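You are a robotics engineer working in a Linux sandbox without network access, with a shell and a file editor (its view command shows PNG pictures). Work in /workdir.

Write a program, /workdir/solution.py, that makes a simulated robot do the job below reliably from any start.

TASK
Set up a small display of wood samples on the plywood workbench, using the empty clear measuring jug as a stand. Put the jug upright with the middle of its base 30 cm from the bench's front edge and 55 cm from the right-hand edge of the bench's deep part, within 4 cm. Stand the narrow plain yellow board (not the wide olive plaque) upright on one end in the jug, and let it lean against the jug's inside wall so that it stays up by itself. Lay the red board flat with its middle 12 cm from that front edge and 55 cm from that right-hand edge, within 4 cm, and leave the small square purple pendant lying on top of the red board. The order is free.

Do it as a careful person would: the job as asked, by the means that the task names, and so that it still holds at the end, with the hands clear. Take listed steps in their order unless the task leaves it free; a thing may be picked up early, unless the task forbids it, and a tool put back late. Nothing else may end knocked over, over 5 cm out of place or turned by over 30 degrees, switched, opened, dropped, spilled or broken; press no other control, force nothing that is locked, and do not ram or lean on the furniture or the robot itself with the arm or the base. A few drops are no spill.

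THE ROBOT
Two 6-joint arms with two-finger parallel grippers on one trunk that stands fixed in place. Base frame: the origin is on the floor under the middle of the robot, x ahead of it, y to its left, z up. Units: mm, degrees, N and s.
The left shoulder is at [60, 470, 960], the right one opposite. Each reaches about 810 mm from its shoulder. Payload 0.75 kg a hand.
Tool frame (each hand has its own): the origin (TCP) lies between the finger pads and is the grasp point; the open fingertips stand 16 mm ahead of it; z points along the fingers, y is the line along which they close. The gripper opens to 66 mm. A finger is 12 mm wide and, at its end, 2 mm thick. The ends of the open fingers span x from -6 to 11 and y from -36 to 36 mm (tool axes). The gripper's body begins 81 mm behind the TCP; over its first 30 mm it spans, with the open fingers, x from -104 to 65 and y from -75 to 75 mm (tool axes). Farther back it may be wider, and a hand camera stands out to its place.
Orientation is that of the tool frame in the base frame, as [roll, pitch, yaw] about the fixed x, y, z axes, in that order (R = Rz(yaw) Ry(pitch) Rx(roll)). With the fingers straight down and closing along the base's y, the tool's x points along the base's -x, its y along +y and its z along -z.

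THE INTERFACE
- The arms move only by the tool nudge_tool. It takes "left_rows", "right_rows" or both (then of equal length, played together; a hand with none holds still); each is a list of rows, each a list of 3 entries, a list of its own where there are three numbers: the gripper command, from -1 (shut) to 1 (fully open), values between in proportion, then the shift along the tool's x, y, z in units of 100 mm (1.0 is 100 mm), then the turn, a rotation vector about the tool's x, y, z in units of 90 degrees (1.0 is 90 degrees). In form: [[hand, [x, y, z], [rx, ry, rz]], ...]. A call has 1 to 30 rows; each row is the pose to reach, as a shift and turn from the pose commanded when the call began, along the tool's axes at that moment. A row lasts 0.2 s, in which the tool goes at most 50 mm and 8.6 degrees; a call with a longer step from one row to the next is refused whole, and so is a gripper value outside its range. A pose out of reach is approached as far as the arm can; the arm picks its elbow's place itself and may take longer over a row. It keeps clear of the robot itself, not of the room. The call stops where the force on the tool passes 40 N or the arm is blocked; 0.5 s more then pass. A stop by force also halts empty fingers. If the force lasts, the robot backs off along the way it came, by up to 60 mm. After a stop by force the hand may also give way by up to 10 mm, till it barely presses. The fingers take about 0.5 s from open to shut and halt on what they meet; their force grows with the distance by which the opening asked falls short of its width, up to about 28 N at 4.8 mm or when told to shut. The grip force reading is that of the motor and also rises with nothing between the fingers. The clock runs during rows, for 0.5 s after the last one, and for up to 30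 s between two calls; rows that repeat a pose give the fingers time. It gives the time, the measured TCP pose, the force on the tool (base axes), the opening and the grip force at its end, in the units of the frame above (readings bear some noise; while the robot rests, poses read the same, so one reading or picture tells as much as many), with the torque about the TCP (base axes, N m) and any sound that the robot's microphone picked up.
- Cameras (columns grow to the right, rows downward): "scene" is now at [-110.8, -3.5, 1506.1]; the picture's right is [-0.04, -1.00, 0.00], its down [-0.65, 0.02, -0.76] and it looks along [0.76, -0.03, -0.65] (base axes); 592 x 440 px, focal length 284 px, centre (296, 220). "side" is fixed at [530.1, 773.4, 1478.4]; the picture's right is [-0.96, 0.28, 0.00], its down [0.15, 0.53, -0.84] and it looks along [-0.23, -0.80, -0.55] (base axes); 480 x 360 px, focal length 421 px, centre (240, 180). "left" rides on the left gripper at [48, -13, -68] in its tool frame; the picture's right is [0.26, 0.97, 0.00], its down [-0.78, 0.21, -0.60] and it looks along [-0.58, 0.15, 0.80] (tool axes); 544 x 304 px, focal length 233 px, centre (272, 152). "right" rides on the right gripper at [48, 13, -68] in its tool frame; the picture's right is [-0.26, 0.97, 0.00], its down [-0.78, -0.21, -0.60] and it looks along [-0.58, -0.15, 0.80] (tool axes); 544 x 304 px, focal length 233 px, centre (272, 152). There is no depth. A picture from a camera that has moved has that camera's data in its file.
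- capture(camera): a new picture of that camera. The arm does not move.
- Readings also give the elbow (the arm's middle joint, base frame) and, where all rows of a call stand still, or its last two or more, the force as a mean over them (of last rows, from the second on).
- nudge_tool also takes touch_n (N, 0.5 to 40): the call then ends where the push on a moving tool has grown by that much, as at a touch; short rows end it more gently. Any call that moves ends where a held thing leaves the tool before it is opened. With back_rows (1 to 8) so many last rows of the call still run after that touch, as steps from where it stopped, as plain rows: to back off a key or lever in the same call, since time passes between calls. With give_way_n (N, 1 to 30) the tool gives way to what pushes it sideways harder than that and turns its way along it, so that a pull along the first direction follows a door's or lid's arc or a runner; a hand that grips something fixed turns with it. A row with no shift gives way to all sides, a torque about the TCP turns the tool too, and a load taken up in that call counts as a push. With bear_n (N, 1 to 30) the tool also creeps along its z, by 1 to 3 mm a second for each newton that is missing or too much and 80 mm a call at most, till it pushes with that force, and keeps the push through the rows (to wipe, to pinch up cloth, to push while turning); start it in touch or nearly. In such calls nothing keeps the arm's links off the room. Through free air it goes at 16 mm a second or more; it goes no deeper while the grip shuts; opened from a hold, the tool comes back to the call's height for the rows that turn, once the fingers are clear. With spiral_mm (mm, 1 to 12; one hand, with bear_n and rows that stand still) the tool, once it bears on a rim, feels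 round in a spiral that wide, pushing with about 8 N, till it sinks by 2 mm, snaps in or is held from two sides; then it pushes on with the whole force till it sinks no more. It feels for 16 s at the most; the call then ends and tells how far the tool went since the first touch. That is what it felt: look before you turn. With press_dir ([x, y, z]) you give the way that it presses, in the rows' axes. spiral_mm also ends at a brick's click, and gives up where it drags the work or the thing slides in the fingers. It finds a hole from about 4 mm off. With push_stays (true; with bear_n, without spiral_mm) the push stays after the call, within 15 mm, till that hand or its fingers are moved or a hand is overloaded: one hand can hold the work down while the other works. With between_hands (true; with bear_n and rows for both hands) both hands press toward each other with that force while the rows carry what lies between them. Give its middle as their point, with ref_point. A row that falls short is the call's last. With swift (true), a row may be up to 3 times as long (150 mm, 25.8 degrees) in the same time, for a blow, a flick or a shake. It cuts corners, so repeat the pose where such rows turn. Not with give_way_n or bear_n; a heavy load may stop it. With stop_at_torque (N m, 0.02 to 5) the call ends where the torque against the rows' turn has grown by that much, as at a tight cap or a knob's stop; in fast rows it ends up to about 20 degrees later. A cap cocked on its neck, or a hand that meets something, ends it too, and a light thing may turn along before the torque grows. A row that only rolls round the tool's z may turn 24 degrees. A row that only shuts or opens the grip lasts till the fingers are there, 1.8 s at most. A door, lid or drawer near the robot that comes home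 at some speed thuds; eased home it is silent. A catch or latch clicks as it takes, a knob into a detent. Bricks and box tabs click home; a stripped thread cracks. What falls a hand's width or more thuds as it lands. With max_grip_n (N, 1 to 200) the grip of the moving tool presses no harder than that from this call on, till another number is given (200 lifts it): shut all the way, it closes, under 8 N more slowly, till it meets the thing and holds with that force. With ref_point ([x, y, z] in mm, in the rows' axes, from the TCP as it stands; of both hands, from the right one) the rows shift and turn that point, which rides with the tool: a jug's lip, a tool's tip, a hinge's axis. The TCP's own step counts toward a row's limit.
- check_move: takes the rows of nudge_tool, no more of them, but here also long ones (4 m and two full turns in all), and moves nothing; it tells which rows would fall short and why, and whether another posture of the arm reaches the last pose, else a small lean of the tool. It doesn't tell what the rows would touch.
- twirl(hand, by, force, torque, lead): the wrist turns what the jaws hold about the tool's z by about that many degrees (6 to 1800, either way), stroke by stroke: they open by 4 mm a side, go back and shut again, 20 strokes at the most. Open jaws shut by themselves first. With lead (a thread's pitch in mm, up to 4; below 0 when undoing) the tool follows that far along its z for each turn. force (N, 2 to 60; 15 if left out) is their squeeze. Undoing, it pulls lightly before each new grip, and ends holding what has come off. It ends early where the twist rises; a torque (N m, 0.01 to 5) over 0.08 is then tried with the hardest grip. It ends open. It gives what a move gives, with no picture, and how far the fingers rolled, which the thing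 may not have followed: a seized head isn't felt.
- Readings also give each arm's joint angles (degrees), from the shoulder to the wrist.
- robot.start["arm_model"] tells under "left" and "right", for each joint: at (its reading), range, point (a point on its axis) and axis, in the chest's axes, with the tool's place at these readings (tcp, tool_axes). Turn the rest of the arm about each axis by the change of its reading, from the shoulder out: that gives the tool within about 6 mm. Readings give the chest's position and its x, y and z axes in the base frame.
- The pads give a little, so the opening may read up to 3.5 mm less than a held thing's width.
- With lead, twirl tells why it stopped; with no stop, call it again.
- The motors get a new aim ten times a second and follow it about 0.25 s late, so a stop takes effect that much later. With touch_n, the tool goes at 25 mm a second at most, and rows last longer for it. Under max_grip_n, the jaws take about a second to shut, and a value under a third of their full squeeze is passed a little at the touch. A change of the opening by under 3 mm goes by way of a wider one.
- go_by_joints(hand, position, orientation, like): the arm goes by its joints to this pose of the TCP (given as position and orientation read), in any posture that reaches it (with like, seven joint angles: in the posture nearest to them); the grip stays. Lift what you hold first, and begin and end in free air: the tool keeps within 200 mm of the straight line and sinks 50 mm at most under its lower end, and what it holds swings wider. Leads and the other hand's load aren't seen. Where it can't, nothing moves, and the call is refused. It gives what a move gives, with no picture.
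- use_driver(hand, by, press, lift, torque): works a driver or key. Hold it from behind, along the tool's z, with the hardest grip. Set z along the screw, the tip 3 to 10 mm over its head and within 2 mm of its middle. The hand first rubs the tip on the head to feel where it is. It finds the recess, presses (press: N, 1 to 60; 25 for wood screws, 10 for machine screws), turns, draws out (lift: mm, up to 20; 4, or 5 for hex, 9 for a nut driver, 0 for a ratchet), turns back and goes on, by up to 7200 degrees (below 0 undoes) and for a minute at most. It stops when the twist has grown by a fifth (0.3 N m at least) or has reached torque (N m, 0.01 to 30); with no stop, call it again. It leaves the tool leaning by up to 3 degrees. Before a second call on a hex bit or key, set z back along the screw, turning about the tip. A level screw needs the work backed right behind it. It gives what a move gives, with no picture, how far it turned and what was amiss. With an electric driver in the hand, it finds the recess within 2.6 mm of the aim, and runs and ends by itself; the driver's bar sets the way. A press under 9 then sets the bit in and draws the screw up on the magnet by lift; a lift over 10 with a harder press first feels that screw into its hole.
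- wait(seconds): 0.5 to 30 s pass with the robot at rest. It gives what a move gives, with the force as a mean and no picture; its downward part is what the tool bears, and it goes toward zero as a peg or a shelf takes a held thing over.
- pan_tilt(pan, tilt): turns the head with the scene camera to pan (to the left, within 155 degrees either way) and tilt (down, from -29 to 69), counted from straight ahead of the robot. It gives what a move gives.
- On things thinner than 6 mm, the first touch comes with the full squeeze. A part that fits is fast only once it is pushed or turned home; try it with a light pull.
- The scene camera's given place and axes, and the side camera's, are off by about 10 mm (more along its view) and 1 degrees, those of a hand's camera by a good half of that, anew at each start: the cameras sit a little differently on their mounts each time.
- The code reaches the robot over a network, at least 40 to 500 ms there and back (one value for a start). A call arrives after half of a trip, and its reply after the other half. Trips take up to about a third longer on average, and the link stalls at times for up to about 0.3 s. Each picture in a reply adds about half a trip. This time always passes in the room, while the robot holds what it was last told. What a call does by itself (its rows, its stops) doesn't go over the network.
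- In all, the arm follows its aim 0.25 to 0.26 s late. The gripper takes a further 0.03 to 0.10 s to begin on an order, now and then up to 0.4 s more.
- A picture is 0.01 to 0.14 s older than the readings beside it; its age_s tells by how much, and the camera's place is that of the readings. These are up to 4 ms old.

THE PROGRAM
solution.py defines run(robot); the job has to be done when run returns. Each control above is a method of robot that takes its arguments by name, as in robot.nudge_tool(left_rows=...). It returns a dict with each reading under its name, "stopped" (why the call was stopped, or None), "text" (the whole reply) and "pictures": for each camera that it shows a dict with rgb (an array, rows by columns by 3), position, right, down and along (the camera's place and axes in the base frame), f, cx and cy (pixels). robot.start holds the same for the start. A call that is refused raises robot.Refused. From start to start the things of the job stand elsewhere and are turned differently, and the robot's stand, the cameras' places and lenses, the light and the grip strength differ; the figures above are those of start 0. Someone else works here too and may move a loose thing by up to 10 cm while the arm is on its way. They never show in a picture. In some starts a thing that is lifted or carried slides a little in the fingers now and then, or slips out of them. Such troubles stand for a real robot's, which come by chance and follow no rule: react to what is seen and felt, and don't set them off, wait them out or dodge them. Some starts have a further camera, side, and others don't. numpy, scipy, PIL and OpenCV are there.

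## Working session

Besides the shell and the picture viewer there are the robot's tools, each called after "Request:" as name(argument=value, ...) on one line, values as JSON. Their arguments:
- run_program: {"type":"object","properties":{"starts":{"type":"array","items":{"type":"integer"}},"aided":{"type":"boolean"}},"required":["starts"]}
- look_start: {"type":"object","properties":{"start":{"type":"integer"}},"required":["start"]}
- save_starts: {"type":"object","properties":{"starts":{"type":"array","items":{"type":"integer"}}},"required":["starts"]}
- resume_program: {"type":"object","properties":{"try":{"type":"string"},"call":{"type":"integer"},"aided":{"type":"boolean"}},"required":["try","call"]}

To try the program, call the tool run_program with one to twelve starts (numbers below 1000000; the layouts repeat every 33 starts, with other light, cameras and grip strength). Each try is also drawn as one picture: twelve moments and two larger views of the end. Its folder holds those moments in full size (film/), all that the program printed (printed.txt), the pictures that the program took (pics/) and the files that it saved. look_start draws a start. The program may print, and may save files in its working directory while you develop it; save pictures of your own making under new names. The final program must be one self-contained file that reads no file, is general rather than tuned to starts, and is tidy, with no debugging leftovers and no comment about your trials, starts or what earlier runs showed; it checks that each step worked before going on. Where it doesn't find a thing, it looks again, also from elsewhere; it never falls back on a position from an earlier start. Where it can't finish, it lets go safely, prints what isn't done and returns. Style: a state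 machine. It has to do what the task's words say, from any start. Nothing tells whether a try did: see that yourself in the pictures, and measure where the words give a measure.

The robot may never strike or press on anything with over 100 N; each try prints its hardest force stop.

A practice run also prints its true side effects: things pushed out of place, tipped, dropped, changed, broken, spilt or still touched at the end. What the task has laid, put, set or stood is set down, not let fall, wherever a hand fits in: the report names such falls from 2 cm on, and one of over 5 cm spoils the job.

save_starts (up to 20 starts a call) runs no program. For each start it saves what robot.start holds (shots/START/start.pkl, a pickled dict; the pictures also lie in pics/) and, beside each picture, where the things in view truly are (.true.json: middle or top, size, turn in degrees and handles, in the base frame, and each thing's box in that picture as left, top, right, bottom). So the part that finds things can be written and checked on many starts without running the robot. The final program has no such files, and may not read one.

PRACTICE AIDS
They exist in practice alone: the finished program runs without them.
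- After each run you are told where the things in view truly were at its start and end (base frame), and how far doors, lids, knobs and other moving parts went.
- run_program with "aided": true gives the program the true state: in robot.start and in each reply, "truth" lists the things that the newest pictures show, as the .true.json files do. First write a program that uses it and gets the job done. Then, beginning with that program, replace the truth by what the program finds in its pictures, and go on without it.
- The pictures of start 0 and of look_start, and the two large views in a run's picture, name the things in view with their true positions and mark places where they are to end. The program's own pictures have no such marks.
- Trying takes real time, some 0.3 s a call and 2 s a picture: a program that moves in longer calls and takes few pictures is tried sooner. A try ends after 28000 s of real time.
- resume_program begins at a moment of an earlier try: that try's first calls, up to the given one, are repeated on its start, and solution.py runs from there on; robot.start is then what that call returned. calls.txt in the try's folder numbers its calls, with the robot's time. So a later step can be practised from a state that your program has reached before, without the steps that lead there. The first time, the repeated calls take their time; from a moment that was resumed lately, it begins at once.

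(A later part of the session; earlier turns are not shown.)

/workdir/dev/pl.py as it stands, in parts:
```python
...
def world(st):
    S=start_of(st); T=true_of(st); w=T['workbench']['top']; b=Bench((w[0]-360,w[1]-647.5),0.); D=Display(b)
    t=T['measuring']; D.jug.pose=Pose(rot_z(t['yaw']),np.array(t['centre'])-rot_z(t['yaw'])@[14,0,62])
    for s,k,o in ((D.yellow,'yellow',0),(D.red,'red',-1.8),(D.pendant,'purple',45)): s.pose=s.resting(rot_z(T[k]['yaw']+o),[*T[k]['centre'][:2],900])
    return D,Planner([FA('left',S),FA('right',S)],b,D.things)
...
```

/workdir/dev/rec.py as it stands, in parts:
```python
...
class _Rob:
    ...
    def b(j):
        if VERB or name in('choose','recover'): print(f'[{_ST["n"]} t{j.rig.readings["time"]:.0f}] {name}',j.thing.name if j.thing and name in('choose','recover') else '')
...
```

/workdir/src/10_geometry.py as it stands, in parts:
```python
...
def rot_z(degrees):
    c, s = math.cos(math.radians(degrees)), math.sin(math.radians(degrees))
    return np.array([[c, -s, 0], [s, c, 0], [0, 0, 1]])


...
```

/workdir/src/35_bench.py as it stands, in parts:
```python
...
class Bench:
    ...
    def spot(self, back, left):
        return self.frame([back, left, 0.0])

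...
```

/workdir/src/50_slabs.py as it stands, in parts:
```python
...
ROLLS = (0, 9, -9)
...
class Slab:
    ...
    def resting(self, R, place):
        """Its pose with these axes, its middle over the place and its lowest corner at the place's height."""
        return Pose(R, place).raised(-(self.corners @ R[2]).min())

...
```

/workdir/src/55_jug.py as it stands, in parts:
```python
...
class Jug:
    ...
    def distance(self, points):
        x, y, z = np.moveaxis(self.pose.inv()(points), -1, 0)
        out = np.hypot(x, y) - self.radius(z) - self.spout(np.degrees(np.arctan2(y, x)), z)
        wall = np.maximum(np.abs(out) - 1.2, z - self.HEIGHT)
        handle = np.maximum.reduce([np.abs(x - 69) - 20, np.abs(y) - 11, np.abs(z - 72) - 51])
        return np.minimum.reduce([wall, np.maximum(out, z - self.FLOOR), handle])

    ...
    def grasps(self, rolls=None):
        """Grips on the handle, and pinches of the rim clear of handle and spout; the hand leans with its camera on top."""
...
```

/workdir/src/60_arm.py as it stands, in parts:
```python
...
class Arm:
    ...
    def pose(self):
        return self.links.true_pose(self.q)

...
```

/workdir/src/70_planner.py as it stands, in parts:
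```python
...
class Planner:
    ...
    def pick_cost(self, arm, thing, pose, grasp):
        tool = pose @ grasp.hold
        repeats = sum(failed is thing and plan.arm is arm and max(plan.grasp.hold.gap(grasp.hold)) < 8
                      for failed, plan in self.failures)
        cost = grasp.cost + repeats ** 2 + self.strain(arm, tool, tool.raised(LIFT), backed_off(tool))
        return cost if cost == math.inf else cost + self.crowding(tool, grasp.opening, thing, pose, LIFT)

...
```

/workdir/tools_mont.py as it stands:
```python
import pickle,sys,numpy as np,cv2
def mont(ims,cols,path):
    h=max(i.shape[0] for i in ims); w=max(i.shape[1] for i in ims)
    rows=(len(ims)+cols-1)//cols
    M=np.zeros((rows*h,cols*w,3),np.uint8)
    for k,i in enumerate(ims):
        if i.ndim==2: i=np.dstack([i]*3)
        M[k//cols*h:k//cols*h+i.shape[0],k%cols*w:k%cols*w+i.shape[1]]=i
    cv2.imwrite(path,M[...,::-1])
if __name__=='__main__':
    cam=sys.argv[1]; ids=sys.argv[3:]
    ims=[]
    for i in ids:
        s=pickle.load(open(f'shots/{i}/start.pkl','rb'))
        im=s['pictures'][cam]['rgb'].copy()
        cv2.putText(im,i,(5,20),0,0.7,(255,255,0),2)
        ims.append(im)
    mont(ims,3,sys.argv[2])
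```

Request:
run_program(starts=[17,18,19,40,36,37], aided=true)

```text
start 17: the program ran to its end; ended at 637 s after 278 calls; force stops 0; side effects: none; picture: runs/018_start17/film.png
truly, at the start (base frame, mm): measuring jug middle [480.0, 56.0, 962.0], turned -90.0 degrees; workbench top [590.0, 62.0, 900.0], turned -90.0 degrees; yellow hardwood offcut middle [323.0, -244.0, 909.0], turned -7.0 degrees; red hardwood offcut middle [550.0, -418.0, 908.0], turned -118.0 degrees; purple pendant blank middle [450.0, 194.0, 904.0], turned 122.0 degrees; blue six-sided coaster middle [565.0, 430.0, 905.0], turned -75.0 degrees; round amber coaster middle [555.0, 635.0, 905.0], turned -20.0 degrees
truly, at the end (base frame, mm): measuring jug middle [514.0, -36.0, 962.0], turned -91.0 degrees; workbench top [590.0, 62.0, 900.0], turned -90.0 degrees; yellow hardwood offcut middle [515.0, -40.0, 980.0], turned 148.0 degrees; red hardwood offcut middle [347.0, -38.0, 908.0], turned -88.0 degrees; purple pendant blank middle [350.0, -39.0, 920.0], turned 90.0 degrees; blue six-sided coaster middle [565.0, 430.0, 905.0], turned -75.0 degrees; round amber coaster middle [555.0, 635.0, 905.0], turned -20.0 degrees
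truly, parts that move: blue scale tare button slides from 0 (shut) to 2 (open) mm: -0 at the start, -0 to -0 on the way, -0 at the end; pink scale power button slides from 0 (shut) to 2 (open) mm: -0 at the start, -0 to -0 on the way, -0 at the end
[81 t232] choose jug
   plan jug right hold [ 82.8   0.  102.5] [-0.81, 0.0, -0.59] goal [528, -36, 900] yaw -90
   confirm FAIL 91 0.09 [478, 72, 900] yaw -88 TRUE [514.0, -22.0, 900.0] yaw -91.0 tilt 0
approach: the jug is no longer where it was
[91 t295] recover jug
   track jug 97 head 1.19 shift 99 vis 1.00 [512, -21, 900] yaw -90 TRUE [514.0, -22.0, 900.0] yaw -91.0 tilt 0
   watch: moved 97 ['jug']
[97 t308] choose jug
[104 t328] choose yellow board
   plan yellow board right hold [-64.7  -2.3   8.1] [0.37, 0.01, -0.93] goal [511, -36, 983] yaw 93 up [-0.97, -0.05, -0.22]
   hold 131 0.99 w 49.6 [-4.5  0.7 -6.9] [0.9 2.3 0.2] est [513, -32, 1114] yaw 92 up [-0.96, -0.05, -0.26] TRUE [513.0, -37.0, 1112.0] yaw 90.0 tilt 105
   hold 135 0.99 w 49.6 [-4.7  0.7 -6.5] [0.7 2.9 0.2] est [511, -35, 1122] yaw 94 up [-0.97, -0.06, -0.23] TRUE [512.0, -41.0, 1119.0] yaw 93.0 tilt 103
   hold 144 0.99 w 49.6 [-4.7  0.5 -6.5] [0.4 2.9 0.3] est [511, -35, 1065] yaw 91 up [-0.97, -0.04, -0.23] TRUE [511.0, -41.0, 1063.0] yaw 91.0 tilt 103
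   hold 149 0.99 w 49.6 [-4.9  0.5 -6.2] [0.3 3.8 0.3] est [510, -35, 1009] yaw 92 up [-0.97, -0.05, -0.24] TRUE [509.0, -40.0, 1007.0] yaw 93.0 tilt 103
[165 t430] choose yellow board
[172 t448] choose red board
   plan red board right hold [-1.9 -2.5 11.7] [-0.21, -0.01, -0.98] goal [348, -36, 908] yaw -90
   hold 195 0.99 w 53.7 [-13.4   0.6  -0.4] [ 0.4  0.7 -0.3] est [349, -48, 929] yaw -90 TRUE [346.0, -49.0, 932.0] yaw -88.0 tilt 1
   hold 199 0.99 w 53.7 [-13.6   0.7  -0.3] [ 0.6  0.7 -0.4] est [349, -37, 933] yaw -90 TRUE [347.0, -38.0, 936.0] yaw -88.0 tilt 1
[218 t521] choose red board
[225 t536] choose pendant
   plan pendant left hold [-0.   4.7 13.6] [0.0, -0.37, -0.93] goal [348, -37, 920] yaw 45
[271 t610] choose pendant
The display is set up.
END calls 278 t 636.5 setbacks 1 cpu 107
    jug [514, -22, 900] yaw -91 TRUE [514.0, -22.0, 900.0] yaw -91.0 tilt 0
    yellow board [517, -37, 979] yaw 147 up [-0.99, -0.13, -0.01] TRUE [515.0, -40.0, 980.0] yaw 148.0 tilt 90
    red board [348, -37, 908] yaw -90 TRUE [347.0, -38.0, 908.0] yaw -88.0 tilt 0
    pendant [348, -39, 920] yaw 43 TRUE [350.0, -39.0, 920.0] yaw 90.0 tilt 0

start 18: the program ran to its end; ended at 829 s after 387 calls; force stops 0; side effects: none; picture: runs/018_start18/film.png
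truly, at the start (base frame, mm): measuring jug middle [480.0, 56.0, 962.0], turned -90.0 degrees; workbench top [590.0, 62.0, 900.0], turned -90.0 degrees; yellow hardwood offcut middle [383.0, -156.0, 909.0], turned -118.0 degrees; red hardwood offcut middle [369.0, -384.0, 908.0], turned -141.0 degrees; purple pendant blank middle [391.0, 178.0, 904.0], turned -128.0 degrees; blue six-sided coaster middle [565.0, 430.0, 905.0], turned -75.0 degrees; round amber coaster middle [555.0, 635.0, 905.0], turned -20.0 degrees
truly, at the end (base frame, mm): measuring jug middle [529.0, -53.0, 962.0], turned -90.0 degrees; workbench top [590.0, 62.0, 900.0], turned -90.0 degrees; yellow hardwood offcut middle [532.0, -53.0, 979.0], turned 146.0 degrees; red hardwood offcut middle [346.0, -39.0, 908.0], turned -89.0 degrees; purple pendant blank middle [346.0, -37.0, 920.0], turned -121.0 degrees; blue six-sided coaster middle [565.0, 430.0, 905.0], turned -75.0 degrees; round amber coaster middle [555.0, 635.0, 905.0], turned -20.0 degrees
truly, parts that move: blue scale tare button slides from 0 (shut) to 2 (open) mm: -0 at the start, -0 to -0 on the way, -0 at the end; pink scale power button slides from 0 (shut) to 2 (open) mm: -0 at the start, -0 to -0 on the way, -0 at the end
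board is no longer where it was
[179 t440] recover yellow board
   track jug 184 head 0.55 shift 7 vis 1.00 [528, -29, 900] yaw -94 TRUE [529.0, -39.0, 900.0] yaw -90.0 tilt 0
   track yellow board 184 head 0.88 shift 99 vis 1.00 [396, -188, 910] yaw -91 TRUE [393.0, -192.0, 909.0] yaw -92.0 tilt 0
   watch: moved 184 ['yellow board']
[184 t450] choose yellow board
   plan yellow board right hold [ 3.  -0.5  8.5] [-0.0, 0.0, -1.0] goal [299, -207, 910] yaw -90
   hold 206 0.99 w 53.1 [ 5.8  0.2 -5.4] [ 0.   0.1 -0.1] est [395, -191, 932] yaw -92 TRUE [395.0, -190.0, 933.0] yaw -92.0 tilt 0
   track jug 207 head 0.53 shift 1 vis 1.00 [528, -36, 900] yaw -91 TRUE [529.0, -39.0, 900.0] yaw -90.0 tilt 0
   hold 210 0.99 w 53.1 [ 5.4  0.4 -5.6] [ 0.3  0.2 -0. ] est [299, -207, 934] yaw -90 TRUE [299.0, -207.0, 936.0] yaw -90.0 tilt 1
   track jug 211 head 0.52 shift 2 vis 1.00 [528, -35, 900] yaw -91 TRUE [529.0, -39.0, 900.0] yaw -90.0 tilt 0
[227 t542] choose yellow board
   plan yellow board right hold [-64.7  -2.3   8.1] [0.37, 0.01, -0.93] goal [525, -50, 983] yaw 93 up [-0.97, -0.05, -0.22]
   hold 262 0.99 w 49.7 [-7.1  0.7 -5.9] [ 0.7  0.8 -0.1] est [525, -49, 1062] yaw 95 up [-0.97, -0.06, -0.22] TRUE [525.0, -55.0, 1061.0] yaw 92.0 tilt 103
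   hold 265 0.99 w 49.7 [-7.3  0.9 -6. ] [ 1.3  0.6 -0.1] est [526, -51, 1006] yaw 94 up [-0.97, -0.05, -0.22] TRUE [526.0, -56.0, 1006.0] yaw 90.0 tilt 103
   track jug 280 head 0.53 shift 5 vis 1.00 [526, -41, 900] yaw -96 TRUE [529.0, -39.0, 900.0] yaw -90.0 tilt 0
[280 t630] choose yellow board
[287 t646] choose red board
   plan red board right hold [-1.9 -2.5 11.7] [-0.21, -0.01, -0.98] goal [348, -36, 908] yaw -89
   track jug 329 head 0.53 shift 5 vis 1.00 [526, -41, 900] yaw -96 TRUE [529.0, -39.0, 900.0] yaw -90.0 tilt 0
[329 t712] choose red board
   track jug 336 head 0.54 shift 5 vis 1.00 [526, -41, 900] yaw -100 TRUE [529.0, -39.0, 900.0] yaw -90.0 tilt 0
[336 t730] choose pendant
   plan pendant left hold [-0.  -0.9 16.6] [0.0, -0.37, -0.93] goal [348, -35, 920] yaw 15
[380 t800] choose pendant
The display is set up.
END calls 387 t 828.7 setbacks 1 cpu 138
    jug [527, -36, 900] yaw -91 TRUE [529.0, -39.0, 900.0] yaw -90.0 tilt 0
    yellow board [534, -49, 979] yaw 146 up [-0.99, -0.16, -0.01] TRUE [532.0, -53.0, 979.0] yaw 146.0 tilt 90
    red board [348, -35, 908] yaw -90 TRUE [346.0, -39.0, 908.0] yaw -89.0 tilt 0
    pendant [343, -30, 920] yaw 17 TRUE [346.0, -37.0, 920.0] yaw -121.0 tilt 0

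start 19: the program ran to its end; ended at 803 s after 321 calls; force stops 0; side effects: none; picture: runs/018_start19/film.png
truly, at the start (base frame, mm): measuring jug middle [480.0, 156.0, 962.0], turned -90.0 degrees; workbench top [590.0, 163.0, 900.0], turned -90.0 degrees; yellow hardwood offcut middle [425.0, -91.0, 909.0], turned 1.0 degrees; red hardwood offcut middle [411.0, -347.0, 908.0], turned -100.0 degrees; purple pendant blank middle [255.0, 263.0, 904.0], turned -36.0 degrees; blue six-sided coaster middle [565.0, 530.0, 905.0], turned -75.0 degrees; round amber coaster middle [555.0, 735.0, 905.0], turned -20.0 degrees
truly, at the end (base frame, mm): measuring jug middle [533.0, 55.0, 962.0], turned -57.0 degrees; workbench top [590.0, 163.0, 900.0], turned -90.0 degrees; yellow hardwood offcut middle [524.0, 52.0, 979.0], turned 132.0 degrees; red hardwood offcut middle [343.0, 66.0, 908.0], turned -98.0 degrees; purple pendant blank middle [346.0, 69.0, 920.0], turned -63.0 degrees; blue six-sided coaster middle [565.0, 530.0, 905.0], turned -75.0 degrees; round amber coaster middle [555.0, 735.0, 905.0], turned -20.0 degrees
truly, parts that move: blue scale tare button slides from 0 (shut) to 2 (open) mm: -0 at the start, -0 to -0 on the way, -0 at the end; pink scale power button slides from 0 (shut) to 2 (open) mm: -0 at the start, -0 to -0 on the way, -0 at the end
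[80 t246] choose jug
   plan jug left hold [ -9.5 -47.9 116. ] [0.56, 0.03, -0.83] goal [521, 67, 900] yaw -60
[121 t365] choose jug
[128 t384] choose yellow board
   plan yellow board right hold [-64.   -2.3   8.6] [0.21, 0.01, -0.98] goal [514, 58, 983] yaw 83 up [-0.97, -0.05, -0.22]
[189 t510] choose yellow board
[196 t531] choose red board
   plan red board right hold [19.6 -1.3  9.6] [-0.37, -0.02, -0.93] goal [341, 65, 908] yaw -99
   confirm FAIL 208 0.00 [411, -346, 908] yaw -101 TRUE [495.0, -371.0, 908.0] yaw -97.0 tilt 0
approach: the red board is no longer where it was
[208 t556] recover red board
   track red board 214 head 0.86 shift 89 vis 1.00 [497, -369, 908] yaw -97 TRUE [495.0, -371.0, 908.0] yaw -97.0 tilt 0
   watch: moved 214 ['red board']
[214 t571] choose red board
   plan red board right hold [ 4.6 -2.1  9.6] [-0.37, -0.02, -0.93] goal [341, 65, 908] yaw -99
[258 t662] choose red board
[267 t687] choose pendant
   plan pendant left hold [-0.  3. 14.] [0.0, -0.0, -1.0] goal [342, 69, 920] yaw 0
[312 t770] choose pendant
   examine 317 left 0.70 [346, 71, 920] yaw -11 TRUE [346.0, 69.0, 920.0] yaw -63.0 tilt 0
The display is set up.
END calls 321 t 802.4 setbacks 1 cpu 108
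    jug [518, 71, 900] yaw -54 TRUE [525.0, 67.0, 900.0] yaw -57.0 tilt 0
    yellow board [519, 55, 979] yaw 127 up [-0.99, -0.13, -0.02] TRUE [524.0, 52.0, 979.0] yaw 132.0 tilt 90
    red board [342, 69, 908] yaw -100 TRUE [343.0, 66.0, 908.0] yaw -98.0 tilt 0
    pendant [346, 71, 920] yaw -11 TRUE [346.0, 69.0, 920.0] yaw -63.0 tilt 0

start 40: the program ran to its end; ended at 865 s after 396 calls; force stops 0; side effects: none; picture: runs/018_start40/film.png
truly, at the start (base frame, mm): measuring jug middle [480.0, 256.0, 962.0], turned -90.0 degrees; workbench top [590.0, 263.0, 900.0], turned -90.0 degrees; yellow hardwood offcut middle [594.0, 39.0, 909.0], turned 6.0 degrees; red hardwood offcut middle [366.0, -247.0, 908.0], turned -37.0 degrees; purple pendant blank middle [370.0, 373.0, 904.0], turned 38.0 degrees
truly, at the end (base frame, mm): measuring jug middle [526.0, 162.0, 962.0], turned -81.0 degrees; workbench top [590.0, 263.0, 900.0], turned -90.0 degrees; yellow hardwood offcut middle [520.0, 165.0, 980.0], turned 68.0 degrees; red hardwood offcut middle [342.0, 165.0, 908.0], turned -89.0 degrees; purple pendant blank middle [345.0, 167.0, 920.0], turned 14.0 degrees; blue six-sided coaster middle [565.0, 630.0, 905.0], turned -75.0 degrees
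truly, parts that move: blue scale tare button slides from 0 (shut) to 2 (open) mm: -0 at the start, -0 to -0 on the way, -0 at the end; pink scale power button slides from 0 (shut) to 2 (open) mm: -0 at the start, -0 to -0 on the way, -0 at the end
[80 t234] choose jug
   plan yellow board left hold [-35.7  -0.6  16.2] [0.62, -0.11, -0.78] goal [358, -5, 909] yaw 0
   hold 116 0.98 w 51.6 [-2.  -0.4 -7.3] [-1.5 -0.6  1.7] est [356, -6, 931] yaw 0 up [-0.02, -0.04, 1.0] TRUE [354.0, -8.0, 934.0] yaw 0.0 tilt 4
   track jug 117 head 1.40 shift 54 vis 0.97 [517, 310, 900] yaw -89 TRUE [521.0, 307.0, 900.0] yaw -89.0 tilt 0
   watch: moved 117 ['jug']
   hold 120 0.99 w 51.6 [-1.8 -0.6 -7.3] [-1.7 -0.9  1.9] est [358, 65, 934] yaw -0 TRUE [356.0, 63.0, 936.0] yaw -1.0 tilt 1
[140 t385] choose jug
   plan jug left hold [ -8.2 -48.1 116.2] [0.21, 0.07, -0.97] goal [525, 168, 900] yaw -80
   down 179 [-3.4  2.9  8.4] [-15.8, 10.9, -9.6]
[186 t462] choose jug
[193 t475] choose yellow board
   plan yellow board left hold [-58.1  -2.2  10.2] [0.21, 0.01, -0.98] goal [523, 166, 983] yaw 87 up [-0.97, -0.05, 0.22]
   hold 225 0.99 w 49.6 [ 9.7 -0.4 -5.5] [ 0.4 -5.   0.2] est [522, 166, 1057] yaw 87 up [-0.98, -0.04, 0.2] TRUE [524.0, 166.0, 1061.0] yaw 87.0 tilt 79
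   hold 231 0.99 w 49.6 [ 9.7 -0.4 -5.4] [ 0.4 -5.   0.2] est [523, 167, 1009] yaw 85 up [-0.97, -0.06, 0.22] TRUE [525.0, 166.0, 1012.0] yaw 84.0 tilt 78
[244 t572] choose yellow board
[251 t589] choose red board
   plan red board right hold [-1.9 -2.5 11.7] [-0.21, -0.01, -0.98] goal [298, -6, 908] yaw -90
[297 t673] choose red board
   plan red board left hold [ 1.9 -2.3 11.7] [0.21, 0.01, -0.98] goal [345, 165, 908] yaw -89
[342 t752] choose red board
[349 t767] choose pendant
   plan pendant left hold [-3.  0. 14.] [-0.0, -0.0, -1.0] goal [343, 166, 920] yaw 60
[389 t836] choose pendant
The display is set up.
END calls 396 t 864.1 setbacks 0 cpu 119
    jug [520, 180, 900] yaw -77 TRUE [524.0, 176.0, 900.0] yaw -81.0 tilt 0
    yellow board [517, 170, 979] yaw 63 up [-0.97, -0.12, 0.2] TRUE [520.0, 165.0, 980.0] yaw 68.0 tilt 79
    red board [343, 166, 908] yaw -89 TRUE [342.0, 165.0, 908.0] yaw -89.0 tilt 0
    pendant [342, 168, 920] yaw 60 TRUE [345.0, 167.0, 920.0] yaw 14.0 tilt 0

start 36: the program ran to its end; ended at 657 s after 299 calls; force stops 0; side effects: none; picture: runs/018_start36/film.png
truly, at the start (base frame, mm): measuring jug middle [530.0, 106.0, 962.0], turned -90.0 degrees; workbench top [640.0, 113.0, 900.0], turned -90.0 degrees; yellow hardwood offcut middle [483.0, -214.0, 909.0], turned 1.0 degrees; red hardwood offcut middle [370.0, -364.0, 908.0], turned 29.0 degrees; purple pendant blank middle [406.0, 269.0, 904.0], turned -108.0 degrees; blue six-sided coaster middle [615.0, 480.0, 905.0], turned -75.0 degrees
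truly, at the end (base frame, mm): measuring jug middle [581.0, -3.0, 962.0], turned -66.0 degrees; workbench top [640.0, 113.0, 900.0], turned -90.0 degrees; yellow hardwood offcut middle [576.0, -4.0, 979.0], turned 134.0 degrees; red hardwood offcut middle [399.0, 15.0, 908.0], turned 71.0 degrees; purple pendant blank middle [397.0, 17.0, 920.0], turned -119.0 degrees; blue six-sided coaster middle [615.0, 480.0, 905.0], turned -75.0 degrees; round amber coaster middle [605.0, 685.0, 905.0], turned -20.0 degrees
truly, parts that move: blue scale tare button slides from 0 (shut) to 2 (open) mm: -0 at the start, -0 to -0 on the way, -0 at the end; pink scale power button slides from 0 (shut) to 2 (open) mm: -0 at the start, -0 to -0 on the way, -0 at the end
[81 t228] choose jug
   plan jug left hold [  2.8 -48.9 116.9] [0.74, 0.19, -0.64] goal [573, 13, 899] yaw -70
   down 115 [-3.2 -2.   2.8] [-0.8, 0.7, -5.6]
[122 t335] choose jug
[129 t351] choose yellow board
   plan yellow board right hold [-64.7  -2.3   8.1] [0.37, 0.01, -0.93] goal [564, -3, 983] yaw 83 up [-0.97, -0.05, -0.22]
[181 t442] choose yellow board
[188 t461] choose red board
   plan red board right hold [ 0.9 -2.3 12.6] [0.37, 0.02, -0.93] goal [393, 14, 907] yaw 70
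[238 t535] choose red board
[245 t552] choose pendant
   plan pendant left hold [ 0.   4.  14.1] [-0.0, -0.21, -0.98] goal [390, 16, 919] yaw 15
[292 t629] choose pendant
The display is set up.
END calls 299 t 656.9 setbacks 0 cpu 102
    jug [569, 10, 899] yaw -65 TRUE [575.0, 10.0, 900.0] yaw -66.0 tilt 0
    yellow board [573, -3, 978] yaw 129 up [-0.99, -0.14, -0.05] TRUE [576.0, -4.0, 979.0] yaw 134.0 tilt 90
    red board [390, 16, 907] yaw 69 TRUE [399.0, 15.0, 908.0] yaw 71.0 tilt 0
    pendant [390, 17, 919] yaw 18 TRUE [397.0, 17.0, 920.0] yaw -119.0 tilt 0

start 37: the program ran to its end; ended at 769 s after 317 calls; force stops 0; side effects: none; picture: runs/018_start37/film.png
truly, at the start (base frame, mm): measuring jug middle [480.0, 56.0, 962.0], turned -90.0 degrees; workbench top [590.0, 63.0, 900.0], turned -90.0 degrees; yellow hardwood offcut middle [350.0, -156.0, 909.0], turned 122.0 degrees; red hardwood offcut middle [476.0, -332.0, 908.0], turned -151.0 degrees; purple pendant blank middle [408.0, 201.0, 904.0], turned 18.0 degrees; blue six-sided coaster middle [565.0, 430.0, 905.0], turned -75.0 degrees; round amber coaster middle [555.0, 635.0, 905.0], turned -20.0 degrees
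truly, at the end (base frame, mm): measuring jug middle [530.0, -52.0, 962.0], turned -91.0 degrees; workbench top [590.0, 63.0, 900.0], turned -90.0 degrees; yellow hardwood offcut middle [535.0, -49.0, 979.0], turned 121.0 degrees; red hardwood offcut middle [346.0, -36.0, 908.0], turned -88.0 degrees; purple pendant blank middle [347.0, -36.0, 920.0], turned -75.0 degrees; blue six-sided coaster middle [565.0, 430.0, 905.0], turned -75.0 degrees; round amber coaster middle [555.0, 635.0, 905.0], turned -20.0 degrees
truly, parts that move: blue scale tare button slides from 0 (shut) to 2 (open) mm: -0 at the start, -0 to -0 on the way, -0 at the end; pink scale power button slides from 0 (shut) to 2 (open) mm: -0 at the start, -0 to -0 on the way, -0 at the end
ld [ 82.8   0.  102.5] [-0.81, 0.0, -0.59] goal [524, -36, 900] yaw -90
[123 t360] choose jug
[130 t379] choose yellow board
   plan yellow board right hold [-58.1  -2.2  10.2] [0.21, 0.01, -0.98] goal [536, -30, 983] yaw -163 up [-0.97, -0.05, 0.22]
   track yellow board 180 head 0.89 shift 18 vis 1.00 [543, -48, 973] yaw 121 up [-0.98, -0.2, -0.02] TRUE [535.0, -49.0, 979.0] yaw 121.0 tilt 90
   watch: moved 180 ['yellow board']
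[180 t482] choose yellow board
   track jug 187 head 0.52 shift 7 vis 1.00 [527, -31, 900] yaw -93 TRUE [530.0, -38.0, 900.0] yaw -91.0 tilt 0
[187 t504] choose red board
   plan red board right hold [-1.9 -2.5 11.7] [-0.21, -0.01, -0.98] goal [344, -36, 908] yaw -90
   track jug 213 head 0.53 shift 7 vis 1.00 [527, -31, 900] yaw -98 TRUE [530.0, -38.0, 900.0] yaw -91.0 tilt 0
   track jug 235 head 0.52 shift 7 vis 1.00 [527, -31, 900] yaw -94 TRUE [530.0, -38.0, 900.0] yaw -91.0 tilt 0
[235 t588] choose red board
   track jug 242 head 0.53 shift 7 vis 1.00 [527, -31, 900] yaw -94 TRUE [530.0, -38.0, 900.0] yaw -91.0 tilt 0
[242 t608] choose pendant
   plan pendant left hold [-0.  -0.9 16.6] [0.0, -0.37, -0.93] goal [343, -36, 920] yaw 45
   confirm FAIL 254 0.00 [403, 204, 904] yaw 63 TRUE [377.0, 255.0, 904.0] yaw 12.0 tilt 0
approach: the pendant is no longer where it was
[254 t632] recover pendant
   track jug 260 head 0.54 shift 7 vis 1.00 [527, -31, 900] yaw -98 TRUE [530.0, -38.0, 900.0] yaw -91.0 tilt 0
   track pendant 260 head 0.90 shift 62 vis 1.00 [372, 258, 904] yaw 59 TRUE [377.0, 255.0, 904.0] yaw 12.0 tilt 0
   watch: moved 260 ['pendant']
[260 t645] choose pendant
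   plan pendant left hold [-4.7  0.  13.6] [0.37, -0.0, -0.93] goal [343, -36, 920] yaw -30
   track jug 287 head 0.54 shift 7 vis 1.00 [527, -31, 900] yaw -93 TRUE [530.0, -38.0, 900.0] yaw -91.0 tilt 0
   track jug 310 head 0.53 shift 7 vis 1.00 [526, -31, 900] yaw -94 TRUE [530.0, -38.0, 900.0] yaw -91.0 tilt 0
[310 t741] choose pendant
   track jug 317 head 0.52 shift 7 vis 1.00 [527, -31, 900] yaw -98 TRUE [530.0, -38.0, 900.0] yaw -91.0 tilt 0
The display is set up.
END calls 317 t 768.1 setbacks 1 cpu 110
    jug [525, -37, 900] yaw -91 TRUE [530.0, -38.0, 900.0] yaw -91.0 tilt 0
    yellow board [533, -48, 977] yaw 120 up [-0.98, -0.2, -0.01] TRUE [535.0, -49.0, 979.0] yaw 121.0 tilt 90
    red board [343, -36, 908] yaw -90 TRUE [346.0, -36.0, 908.0] yaw -88.0 tilt 0
    pendant [342, -35, 920] yaw 59 TRUE [347.0, -36.0, 920.0] yaw -75.0 tilt 0
```

```bash
cd /workdir; cat dev/mc2.py; cat dev/pl.py | head -60; python - <<'E'
import json,glob,numpy as np
for s in range(20):
    fs=glob.glob(f'shots/{s}/pics/*scene*.true.json')
    t=json.load(open(fs[0]))
    t=t if isinstance(t,list) else t.get('things',t)
    d={x['name'].split()[0]:x for x in t}
    w=d['workbench']; c=np.array(w.get('top',w.get('centre')))[:2]-[360,647.5]
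    o=f'{s:2d} corner {c.round()}'
    for k in ('yellow','red','purple'):
        if k in d:
            p=np.array(d[k]['centre'][:2]); ds=[np.hypot(p[0]-60,p[1]-y) for y in (470,-470)]
            o+=f' | {k} {(p-c).round()} yaw {d[k]["yaw"]:5.0f} d {min(ds):.0f}'
    print(o)
E
```

```text
import sys; A=sys.argv[1:]; sys.argv=sys.argv[:1]
exec(open('dev/mc.py').read())
W=world; CUR={}
def world(st):
    rng=np.random.default_rng(1000+CUR['seed']); D,P=W(st); b=D.bench
    while True:
        for t,bk,lf in ((D.yellow,(80,375),(310,470)),(D.red,(80,350),(90,360)),(D.pendant,(25,230),(680,850))):
            t.pose=t.resting(rot_z(rng.uniform(0,360)),b.spot(rng.uniform(*bk),rng.uniform(*lf)))
        if all(b.bears(t.pose(t.skin),5).all() and all(o.distance(t.pose(t.skin)).min()>25 for o in D.things if o is not t) for t in D.things): return D,P
if A:
  for seed in eval(A[0]): CUR['seed']=seed; print(world(seed%20)[0].bench.corner,end=' '); play2(seed)
exec(open('dev/load.py').read())
class FA:
    def __init__(s,h,S): s.name=h; s.links=Linkage(S['arm_model'][h],np.array([0,0,960.])); s.opening=66; s.load=None; s.eye=Eye(S['pictures'][h],s.links,read_tool(S,h))
def world(st):
    S=start_of(st); T=true_of(st); w=T['workbench']['top']; b=Bench((w[0]-360,w[1]-647.5),0.); D=Display(b)
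    t=T['measuring']; D.jug.pose=Pose(rot_z(t['yaw']),np.array(t['centre'])-rot_z(t['yaw'])@[14,0,62])
    for s,k,o in ((D.yellow,'yellow',0),(D.red,'red',-1.8),(D.pendant,'purple',45)): s.pose=s.resting(rot_z(T[k]['yaw']+o),[*T[k]['centre'][:2],900])
    return D,Planner([FA('left',S),FA('right',S)],b,D.things)
tilt=lambda T:round(math.degrees(math.acos(min(1,-T.R[2,2]))))
class FJ(Job):
    def __init__(s,D,P): s.display,s.planner,s.bench=D,P,D.bench; s.arm=None; s.tries=Counter()
    def examine(s,t): pass
    def use(s,a): s.arm=a
def play(D,P,tag):
    J=FJ(D,P); n=0
    for th in D.things:
        for k in range(5):
            if D.is_done(th): break
            t=time.time(); J.thing=th
            try: J.choose()
            except Setback as e: print(tag,th.name,'NONE',round(time.time()-t,1)); break
            p=J.plan; T=J.thing; a,b=T.pose@p.grasp.hold,p.goal.pose@p.grasp.hold; arm=p.arm
            ok=[P.route(arm,HOME,P.posture(arm,backed_off(a))) is not None]
            
            T.pose=p.goal.pose; ok.append(P.route(arm,P.posture(arm,backed_off(b)),HOME) is not None)
            print(tag,T.name[:3],arm.name[0],p.grasp.hold.p.round(),'tilt',tilt(a),tilt(b),P.posture(arm,a).round().astype(int)[1:5],P.posture(arm,b).round().astype(int)[1:5],'to',T.pose.p[:2].round(),round(heading(p.goal.pose.R[:,0])),'' if D.is_done(T) else 'RELAY','' if all(ok) else ok,round(time.time()-t,1),flush=True)
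        if not D.is_done(th): print(tag,th.name,'NOT DONE'); th.pose=D.goals(th)[7].pose
if __name__=='__main__':
  for st in range(int(sys.argv[1]),20,2): play(*world(st),st)
 0 corner [ 230. -384.] | yellow [113. 456.] yaw    56 d 489 | red [120. 116.] yaw  -154 d 353 | purple [119. 730.] yaw  -126 d 315
 1 corner [ 230. -484.] | yellow [120. 370.] yaw  -179 d 458 | red [336. 232.] yaw    47 d 551 | purple [152. 748.] yaw   164 d 383
 2 corner [ 230. -484.] | yellow [354. 360.] yaw   -12 d 628 | red [160. 226.] yaw   -31 d 392 | purple [171. 806.] yaw  -100 d 372
 3 corner [ 280. -536.] | yellow [203. 322.] yaw     0 d 494 | red [ 90. 172.] yaw    29 d 328 | purple [126. 804.] yaw  -109 d 400
 4 corner [ 230. -584.] | yellow [120. 428.] yaw   122 d 427 | red [246. 252.] yaw  -151 d 438 | purple [178. 786.] yaw    18 d 440
 5 corner [ 230. -586.] | yellow [147. 378.] yaw     9 d 412 | red [310. 246.] yaw  -155 d 497 | purple [134. 832.] yaw  -148 d 377
 6 corner [ 230. -584.] | yellow [ 89. 438.] yaw   -44 d 415 | red [288. 244.] yaw   146 d 476 | purple [ 49. 794.] yaw   -69 d 341
 7 corner [ 230. -384.] | yellow [364. 424.] yaw     6 d 686 | red [136. 138.] yaw   -37 d 379 | purple [140. 758.] yaw    38 d 325
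 8 corner [ 280. -484.] | yellow [201. 356.] yaw   117 d 542 | red [284. 122.] yaw  -129 d 515 | purple [155. 830.] yaw   141 d 395
 9 corner [ 230. -584.] | yellow [115. 454.] yaw  -103 d 444 | red [218. 226.] yaw    61 d 404 | purple [144. 732.] yaw  -115 d 450
10 corner [ 230. -586.] | yellow [334. 340.] yaw   -83 d 552 | red [138. 350.] yaw   -58 d 387 | purple [ 92. 836.] yaw   102 d 342
11 corner [ 230. -484.] | yellow [ 98. 406.] yaw    48 d 474 | red [218. 226.] yaw  -172 d 442 | purple [125. 706.] yaw    56 d 385
12 corner [ 230. -584.] | yellow [124. 406.] yaw  -153 d 414 | red [185. 238.] yaw  -158 d 376 | purple [119. 770.] yaw    47 d 405
13 corner [ 230. -484.] | yellow [106. 392.] yaw  -109 d 467 | red [249. 190.] yaw    81 d 454 | purple [116. 800.] yaw    -1 d 325
14 corner [ 230. -584.] | yellow [170. 438.] yaw    84 d 470 | red [303. 226.] yaw  -158 d 486 | purple [ 56. 692.] yaw    -8 d 427
15 corner [ 230. -484.] | yellow [290. 348.] yaw    15 d 568 | red [134. 102.] yaw  -159 d 316 | purple [196. 804.] yaw   -95 d 396
16 corner [ 280. -484.] | yellow [122. 438.] yaw   146 d 544 | red [218. 198.] yaw   151 d 475 | purple [149. 786.] yaw  -130 d 406
17 corner [ 230. -586.] | yellow [ 93. 342.] yaw    -7 d 347 | red [320. 168.] yaw  -118 d 493 | purple [220. 780.] yaw   122 d 478
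18 corner [ 230. -586.] | yellow [153. 430.] yaw  -118 d 450 | red [139. 202.] yaw  -141 d 321 | purple [161. 764.] yaw  -128 d 441
19 corner [ 230. -484.] | yellow [195. 394.] yaw     1 d 526 | red [181. 138.] yaw  -100 d 372 | purple [ 25. 748.] yaw   -36 d 284
```

```bash
cd /workdir; cat dev/mc.py; cat dev/load.py | head -30; cat > dev/far.py <<'E'
import sys; A=sys.argv[1:]; sys.argv=sys.argv[:1]
exec(open('dev/pl.py').read().split("if __name__")[0])
for st in eval(A[0]):
    D,P=world(st); b=D.bench; Y=D.yellow; D.red.pose=None; J=D.jug.pose
    print('corner',b.corner)
    for back in (290,330,370):
      for left in (330,390,450):
        row=''; 
        for yaw in range(0,180,15):
            Y.pose=Y.resting(rot_z(yaw),b.spot(back,left))
            D.jug.pose=J
            if D.jug.distance(Y.pose(Y.skin)).min()<20: row+='   - '; continue
            G=Y.grasps(rolls=ROLLS)
            c=min(P.pick_cost(a,Y,Y.pose,g) for a in P.arms for g in G)
            if c<math.inf: row+=f'{c:4.0f} '; continue
            D.jug.pose=None
            c=min(P.pick_cost(a,Y,Y.pose,g) for a in P.arms for g in G)
            row+='   J ' if c<math.inf else '   X '
        print(back,left,[int(np.hypot(*(Y.pose.p-a.links.shoulder)[:2])) for a in P.arms],row,flush=True)
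E
(python dev/far.py '[7,2,3]' > /tmp/a.txt & python dev/far.py '[4,8]' > /tmp/b.txt; wait); cat /tmp/a.txt /tmp/b.txt
```

```text
import os; os.environ['OMP_NUM_THREADS']=os.environ['OPENBLAS_NUM_THREADS']='1'
__name__='x'
exec(open('dev/pl.py').read())
def shove(D,th,rng):
    for _ in range(100):
        a=rng.uniform(0,360); p=Pose(rot_z(rng.uniform(-6,6))@th.pose.R,th.pose.p+rot_z(a)[:,0]*rng.uniform(50,100)); pts=p(th.skin)
        if D.bench.bears(pts,8).all() and all(o.distance(pts).min()>15 for o in D.things if o is not th): th.pose=p; return
def play2(seed):
    rng=np.random.default_rng(seed); st=seed%20; D,P=world(st); J=FJ(D,P); victim=D.things[rng.choice([0,1,1,2,2,3])]; out=[]; bad=False; t0=time.time()
    name=victim.name
    for step in range(16):
        th=next((t for t in D.things if not D.is_done(t)),None)
        if th is None: break
        J.thing=th; J.tries[th]+=1
        try: J.choose()
        except Setback as e: out.append(f'{J.thing.name[:3]} NONE at {J.thing.pose.p[:2].round()} {heading(J.thing.pose.R[:,0]):.0f}'); bad=True; break
        p=J.plan; T=J.thing
        if T is victim: shove(D,T,rng); victim=None; continue
        c=P.pick_cost(p.arm,T,T.pose,p.grasp); tool=p.goal.pose@p.grasp.hold
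        c2=P.strain(p.arm,tool,tool.raised(p.goal.drop),backed_off(tool))+P.crowding(tool,p.grasp.opening,T,p.goal.pose,p.goal.drop)
        T.pose=p.goal.pose; out.append(f'{T.name[:3]}{p.arm.name[0].upper()}{"" if D.is_done(T) else "*"} {c:.0f}/{c2:.0f}')
    else: bad=True
    print('BAD' if bad else 'ok ',seed,name[:3],' '.join(out),round(time.time()-t0),flush=True)
if len(sys.argv)>1:
    for seed in eval(sys.argv[1]): play2(seed)
import glob,pickle,json,sys,time
sys.path.insert(0,'/workdir')
from tools_mont import mont
for f in sorted(glob.glob('/workdir/src/[0-9]*.py')): exec(compile(open(f).read(),f,'exec'))
np.set_printoptions(precision=2,suppress=True,linewidth=200)
def true_of(st):
    T={}
    for f in glob.glob(f'/workdir/shots/{st}/pics/*.true.json'):
        for t in json.load(open(f))['things']: T[t['name'].split()[0]]=t
    return T
def start_of(st): return pickle.load(open(f'/workdir/shots/{st}/start.pkl','rb'))
def read_tool(r,h): return Pose(Rotation.from_euler('xyz',r[h+'_orientation'],degrees=True).as_matrix(),r[h+'_position'])
def cal(st):
    views,b,T=pickle.load(open(f'/workdir/dev/cal/{st}.pkl','rb'))
    for v in views: v.smooth=blur(v.rgb.astype(np.float32),.7)+2; v.screens=()
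    for e in {v.eye for v in views}: e.wood=b.colour([v for v in views if v.eye is e])
    return views,b,[{t['name'].split()[0]:t for t in tt} for tt in T]
STS=[0,1,2,3,4,5,7,8,10,12,14,16,18,19]
class LV(View):
    """a view rebuilt from log.pkl"""
    def __init__(s,e):
        s.screens=e.get('screens',()); s.e=e; s.n=e['n']; s.rgb=e['rgb']; s.opening=e['opening']; s.size=np.array(s.rgb.shape[1::-1]); s.smooth=blur(s.rgb.astype(np.float32),.7)+2
        E=Eye.__new__(Eye); E.f=e['f']; E.centre=e['centre']; E.links=e['hand'] or None; E.errors=np.zeros(6); E.wood=e['wood']
        if e['hand']: E.mount=Pose(*e['in_tool'])
        s.eye=E; s.cam=Camera(Pose(*e['cam']),e['f'],e['centre'])
        s.poses={k:p and Pose(*p) for k,p in e['poses'].items()}; s.hold=e['hold'] and Pose(*e['hold']); s.truth=e['truth']
        s.tool=s.cam.pose@E.mount.inv() if e['hand'] else None
        s.bench=Bench(*e['bench'][:2]); s.bench.z=e['bench'][2]
    def camera(s): return s.cam
def log(run):
corner [ 230.  -384.5]
290 330 [697, 619]    3    2    2    2    2    3    4    8    7    6    6    6 
290 390 [653, 661]    8    5    4    4    4    5    8    5    4    4    3    5 
290 450 [612, 705]    3    6    8    7    7   10    8    7    6   11    9    2 
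330 330 [724, 650]    5    3    3    3    3    5    9   17   13    9    9    9 
330 390 [682, 690]   11    7    6    5    6    9   15    8    6    7    5    6 
330 450 [643, 732]    5    9   12   11   11   16   17   10    8    7   11    6 
370 330 [752, 681]    8    6    5    5    6   10   17    X    X    X    X   20 
370 390 [712, 719]   17   12    9    8   11   16    X    X   13    8   10    8 
370 450 [674, 760]    8   14   20   17   22    X    J   18   10    7   10   11 
corner [ 230.  -484.5]
290 330 [775, 557]    1    1    1    1    1    1    1    3    4    4    2    1 
290 390 [728, 593]    2    1    1    1    1    2    3    6    9   10    6    3 
290 450 [682, 633]    4    3    3    3    3    3    5   10   16    J   16    8 
330 330 [800, 591]    1    1    1    1    1    2    4    7    9    7    4    2 
330 390 [754, 625]    3    2    2    2    3    3    6   11   16    X    9    5 
330 450 [710, 663]    7    5    4    4    4    6   10    J    J    J    J   13 
370 330 [825, 625]    3    2    2    2    3    4    8   13    X   17    7    4 
370 390 [781, 657]    5    4    4    4    4    7   12    X    X    X    X    9 
370 450 [738, 693]   11    7    6    6    7   11   21    X    X    J    J    J 
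corner [ 280.  -535.5]
290 330 [846, 574]    1    1    1    1    1    2    3    5    6    5    2    1 
290 390 [799, 604]    2    2    2    2    2    3    5    9   11   10    6    3 
290 450 [754, 638]    4    3    3    3    3    4    8   14    X    X   16    7 
330 330 [871, 610]    2    2    2    2    2    4    7   10   17    8    4    3 
330 390 [825, 638]    3    3    3    3    3    6   10   17    X    X    9    5 
330 450 [781, 671]    6    5    4    4    5    9   16    X    X    X    X   12 
370 330 [896, 646]    3    3    3    3    5    9   16    X    X    X    9    5 
370 390 [852, 673]    6    4    4    5    7   11    X    X    X    X    X   10 
370 450 [810, 704]   11    7    6    7   10   16    X    X    X    X    X    X 
corner [ 230.  -584.5]
290 330 [858, 507]    0    0    0    0    0    0    0    0    0    0    0    0 
290 390 [808, 536]    0    0    0    0    0    0    1    2    3    1    1    0 
290 450 [759, 569]    1    1    1    1    1    1    2    4    5    6    4    2 
330 330 [880, 544]    0    0    0    0    0    1    2    3    3    1    1    0 
330 390 [831, 570]    1    1    1    1    1    1    3    5    6    4    2    1 
330 450 [784, 602]    2    1    2    2    2    2    4    8   10   12    8    5 
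370 330 [903, 581]    1    1    1    1    1    3    5    7    6    4    2    1 
370 390 [856, 606]    2    2    2    2    2    3    7   10   14    8    4    3 
370 450 [810, 635]    3    3    3    3    3    5    9   15    X    X   11    7 
corner [ 280.  -484.5]
290 330 [806, 599]    2    2    1    2    2    3    5    8   10    8    5    3 
290 390 [760, 633]    3    3    3    3    3    4    7   13   21    X   11    6 
290 450 [717, 670]    8    5    4    4    5    7   12    X    J    J    J   16 
330 330 [832, 634]    3    3    3    3    3    5    9   15    X    X    8    5 
330 390 [788, 665]    6    4    4    4    5    8   15    X    X    X    X   10 
330 450 [746, 701]   12    8    6    6    8   13    X    X    X    J    X    X 
370 330 [859, 669]    5    4    4    5    6   11    X    X    X    X   18    9 
370 390 [816, 699]   10    7    6    7    9   15    X    X    X    X    X    X 
370 450 [776, 733]   19   13   11   11   15    X    X    X    X    X    X    X 
```

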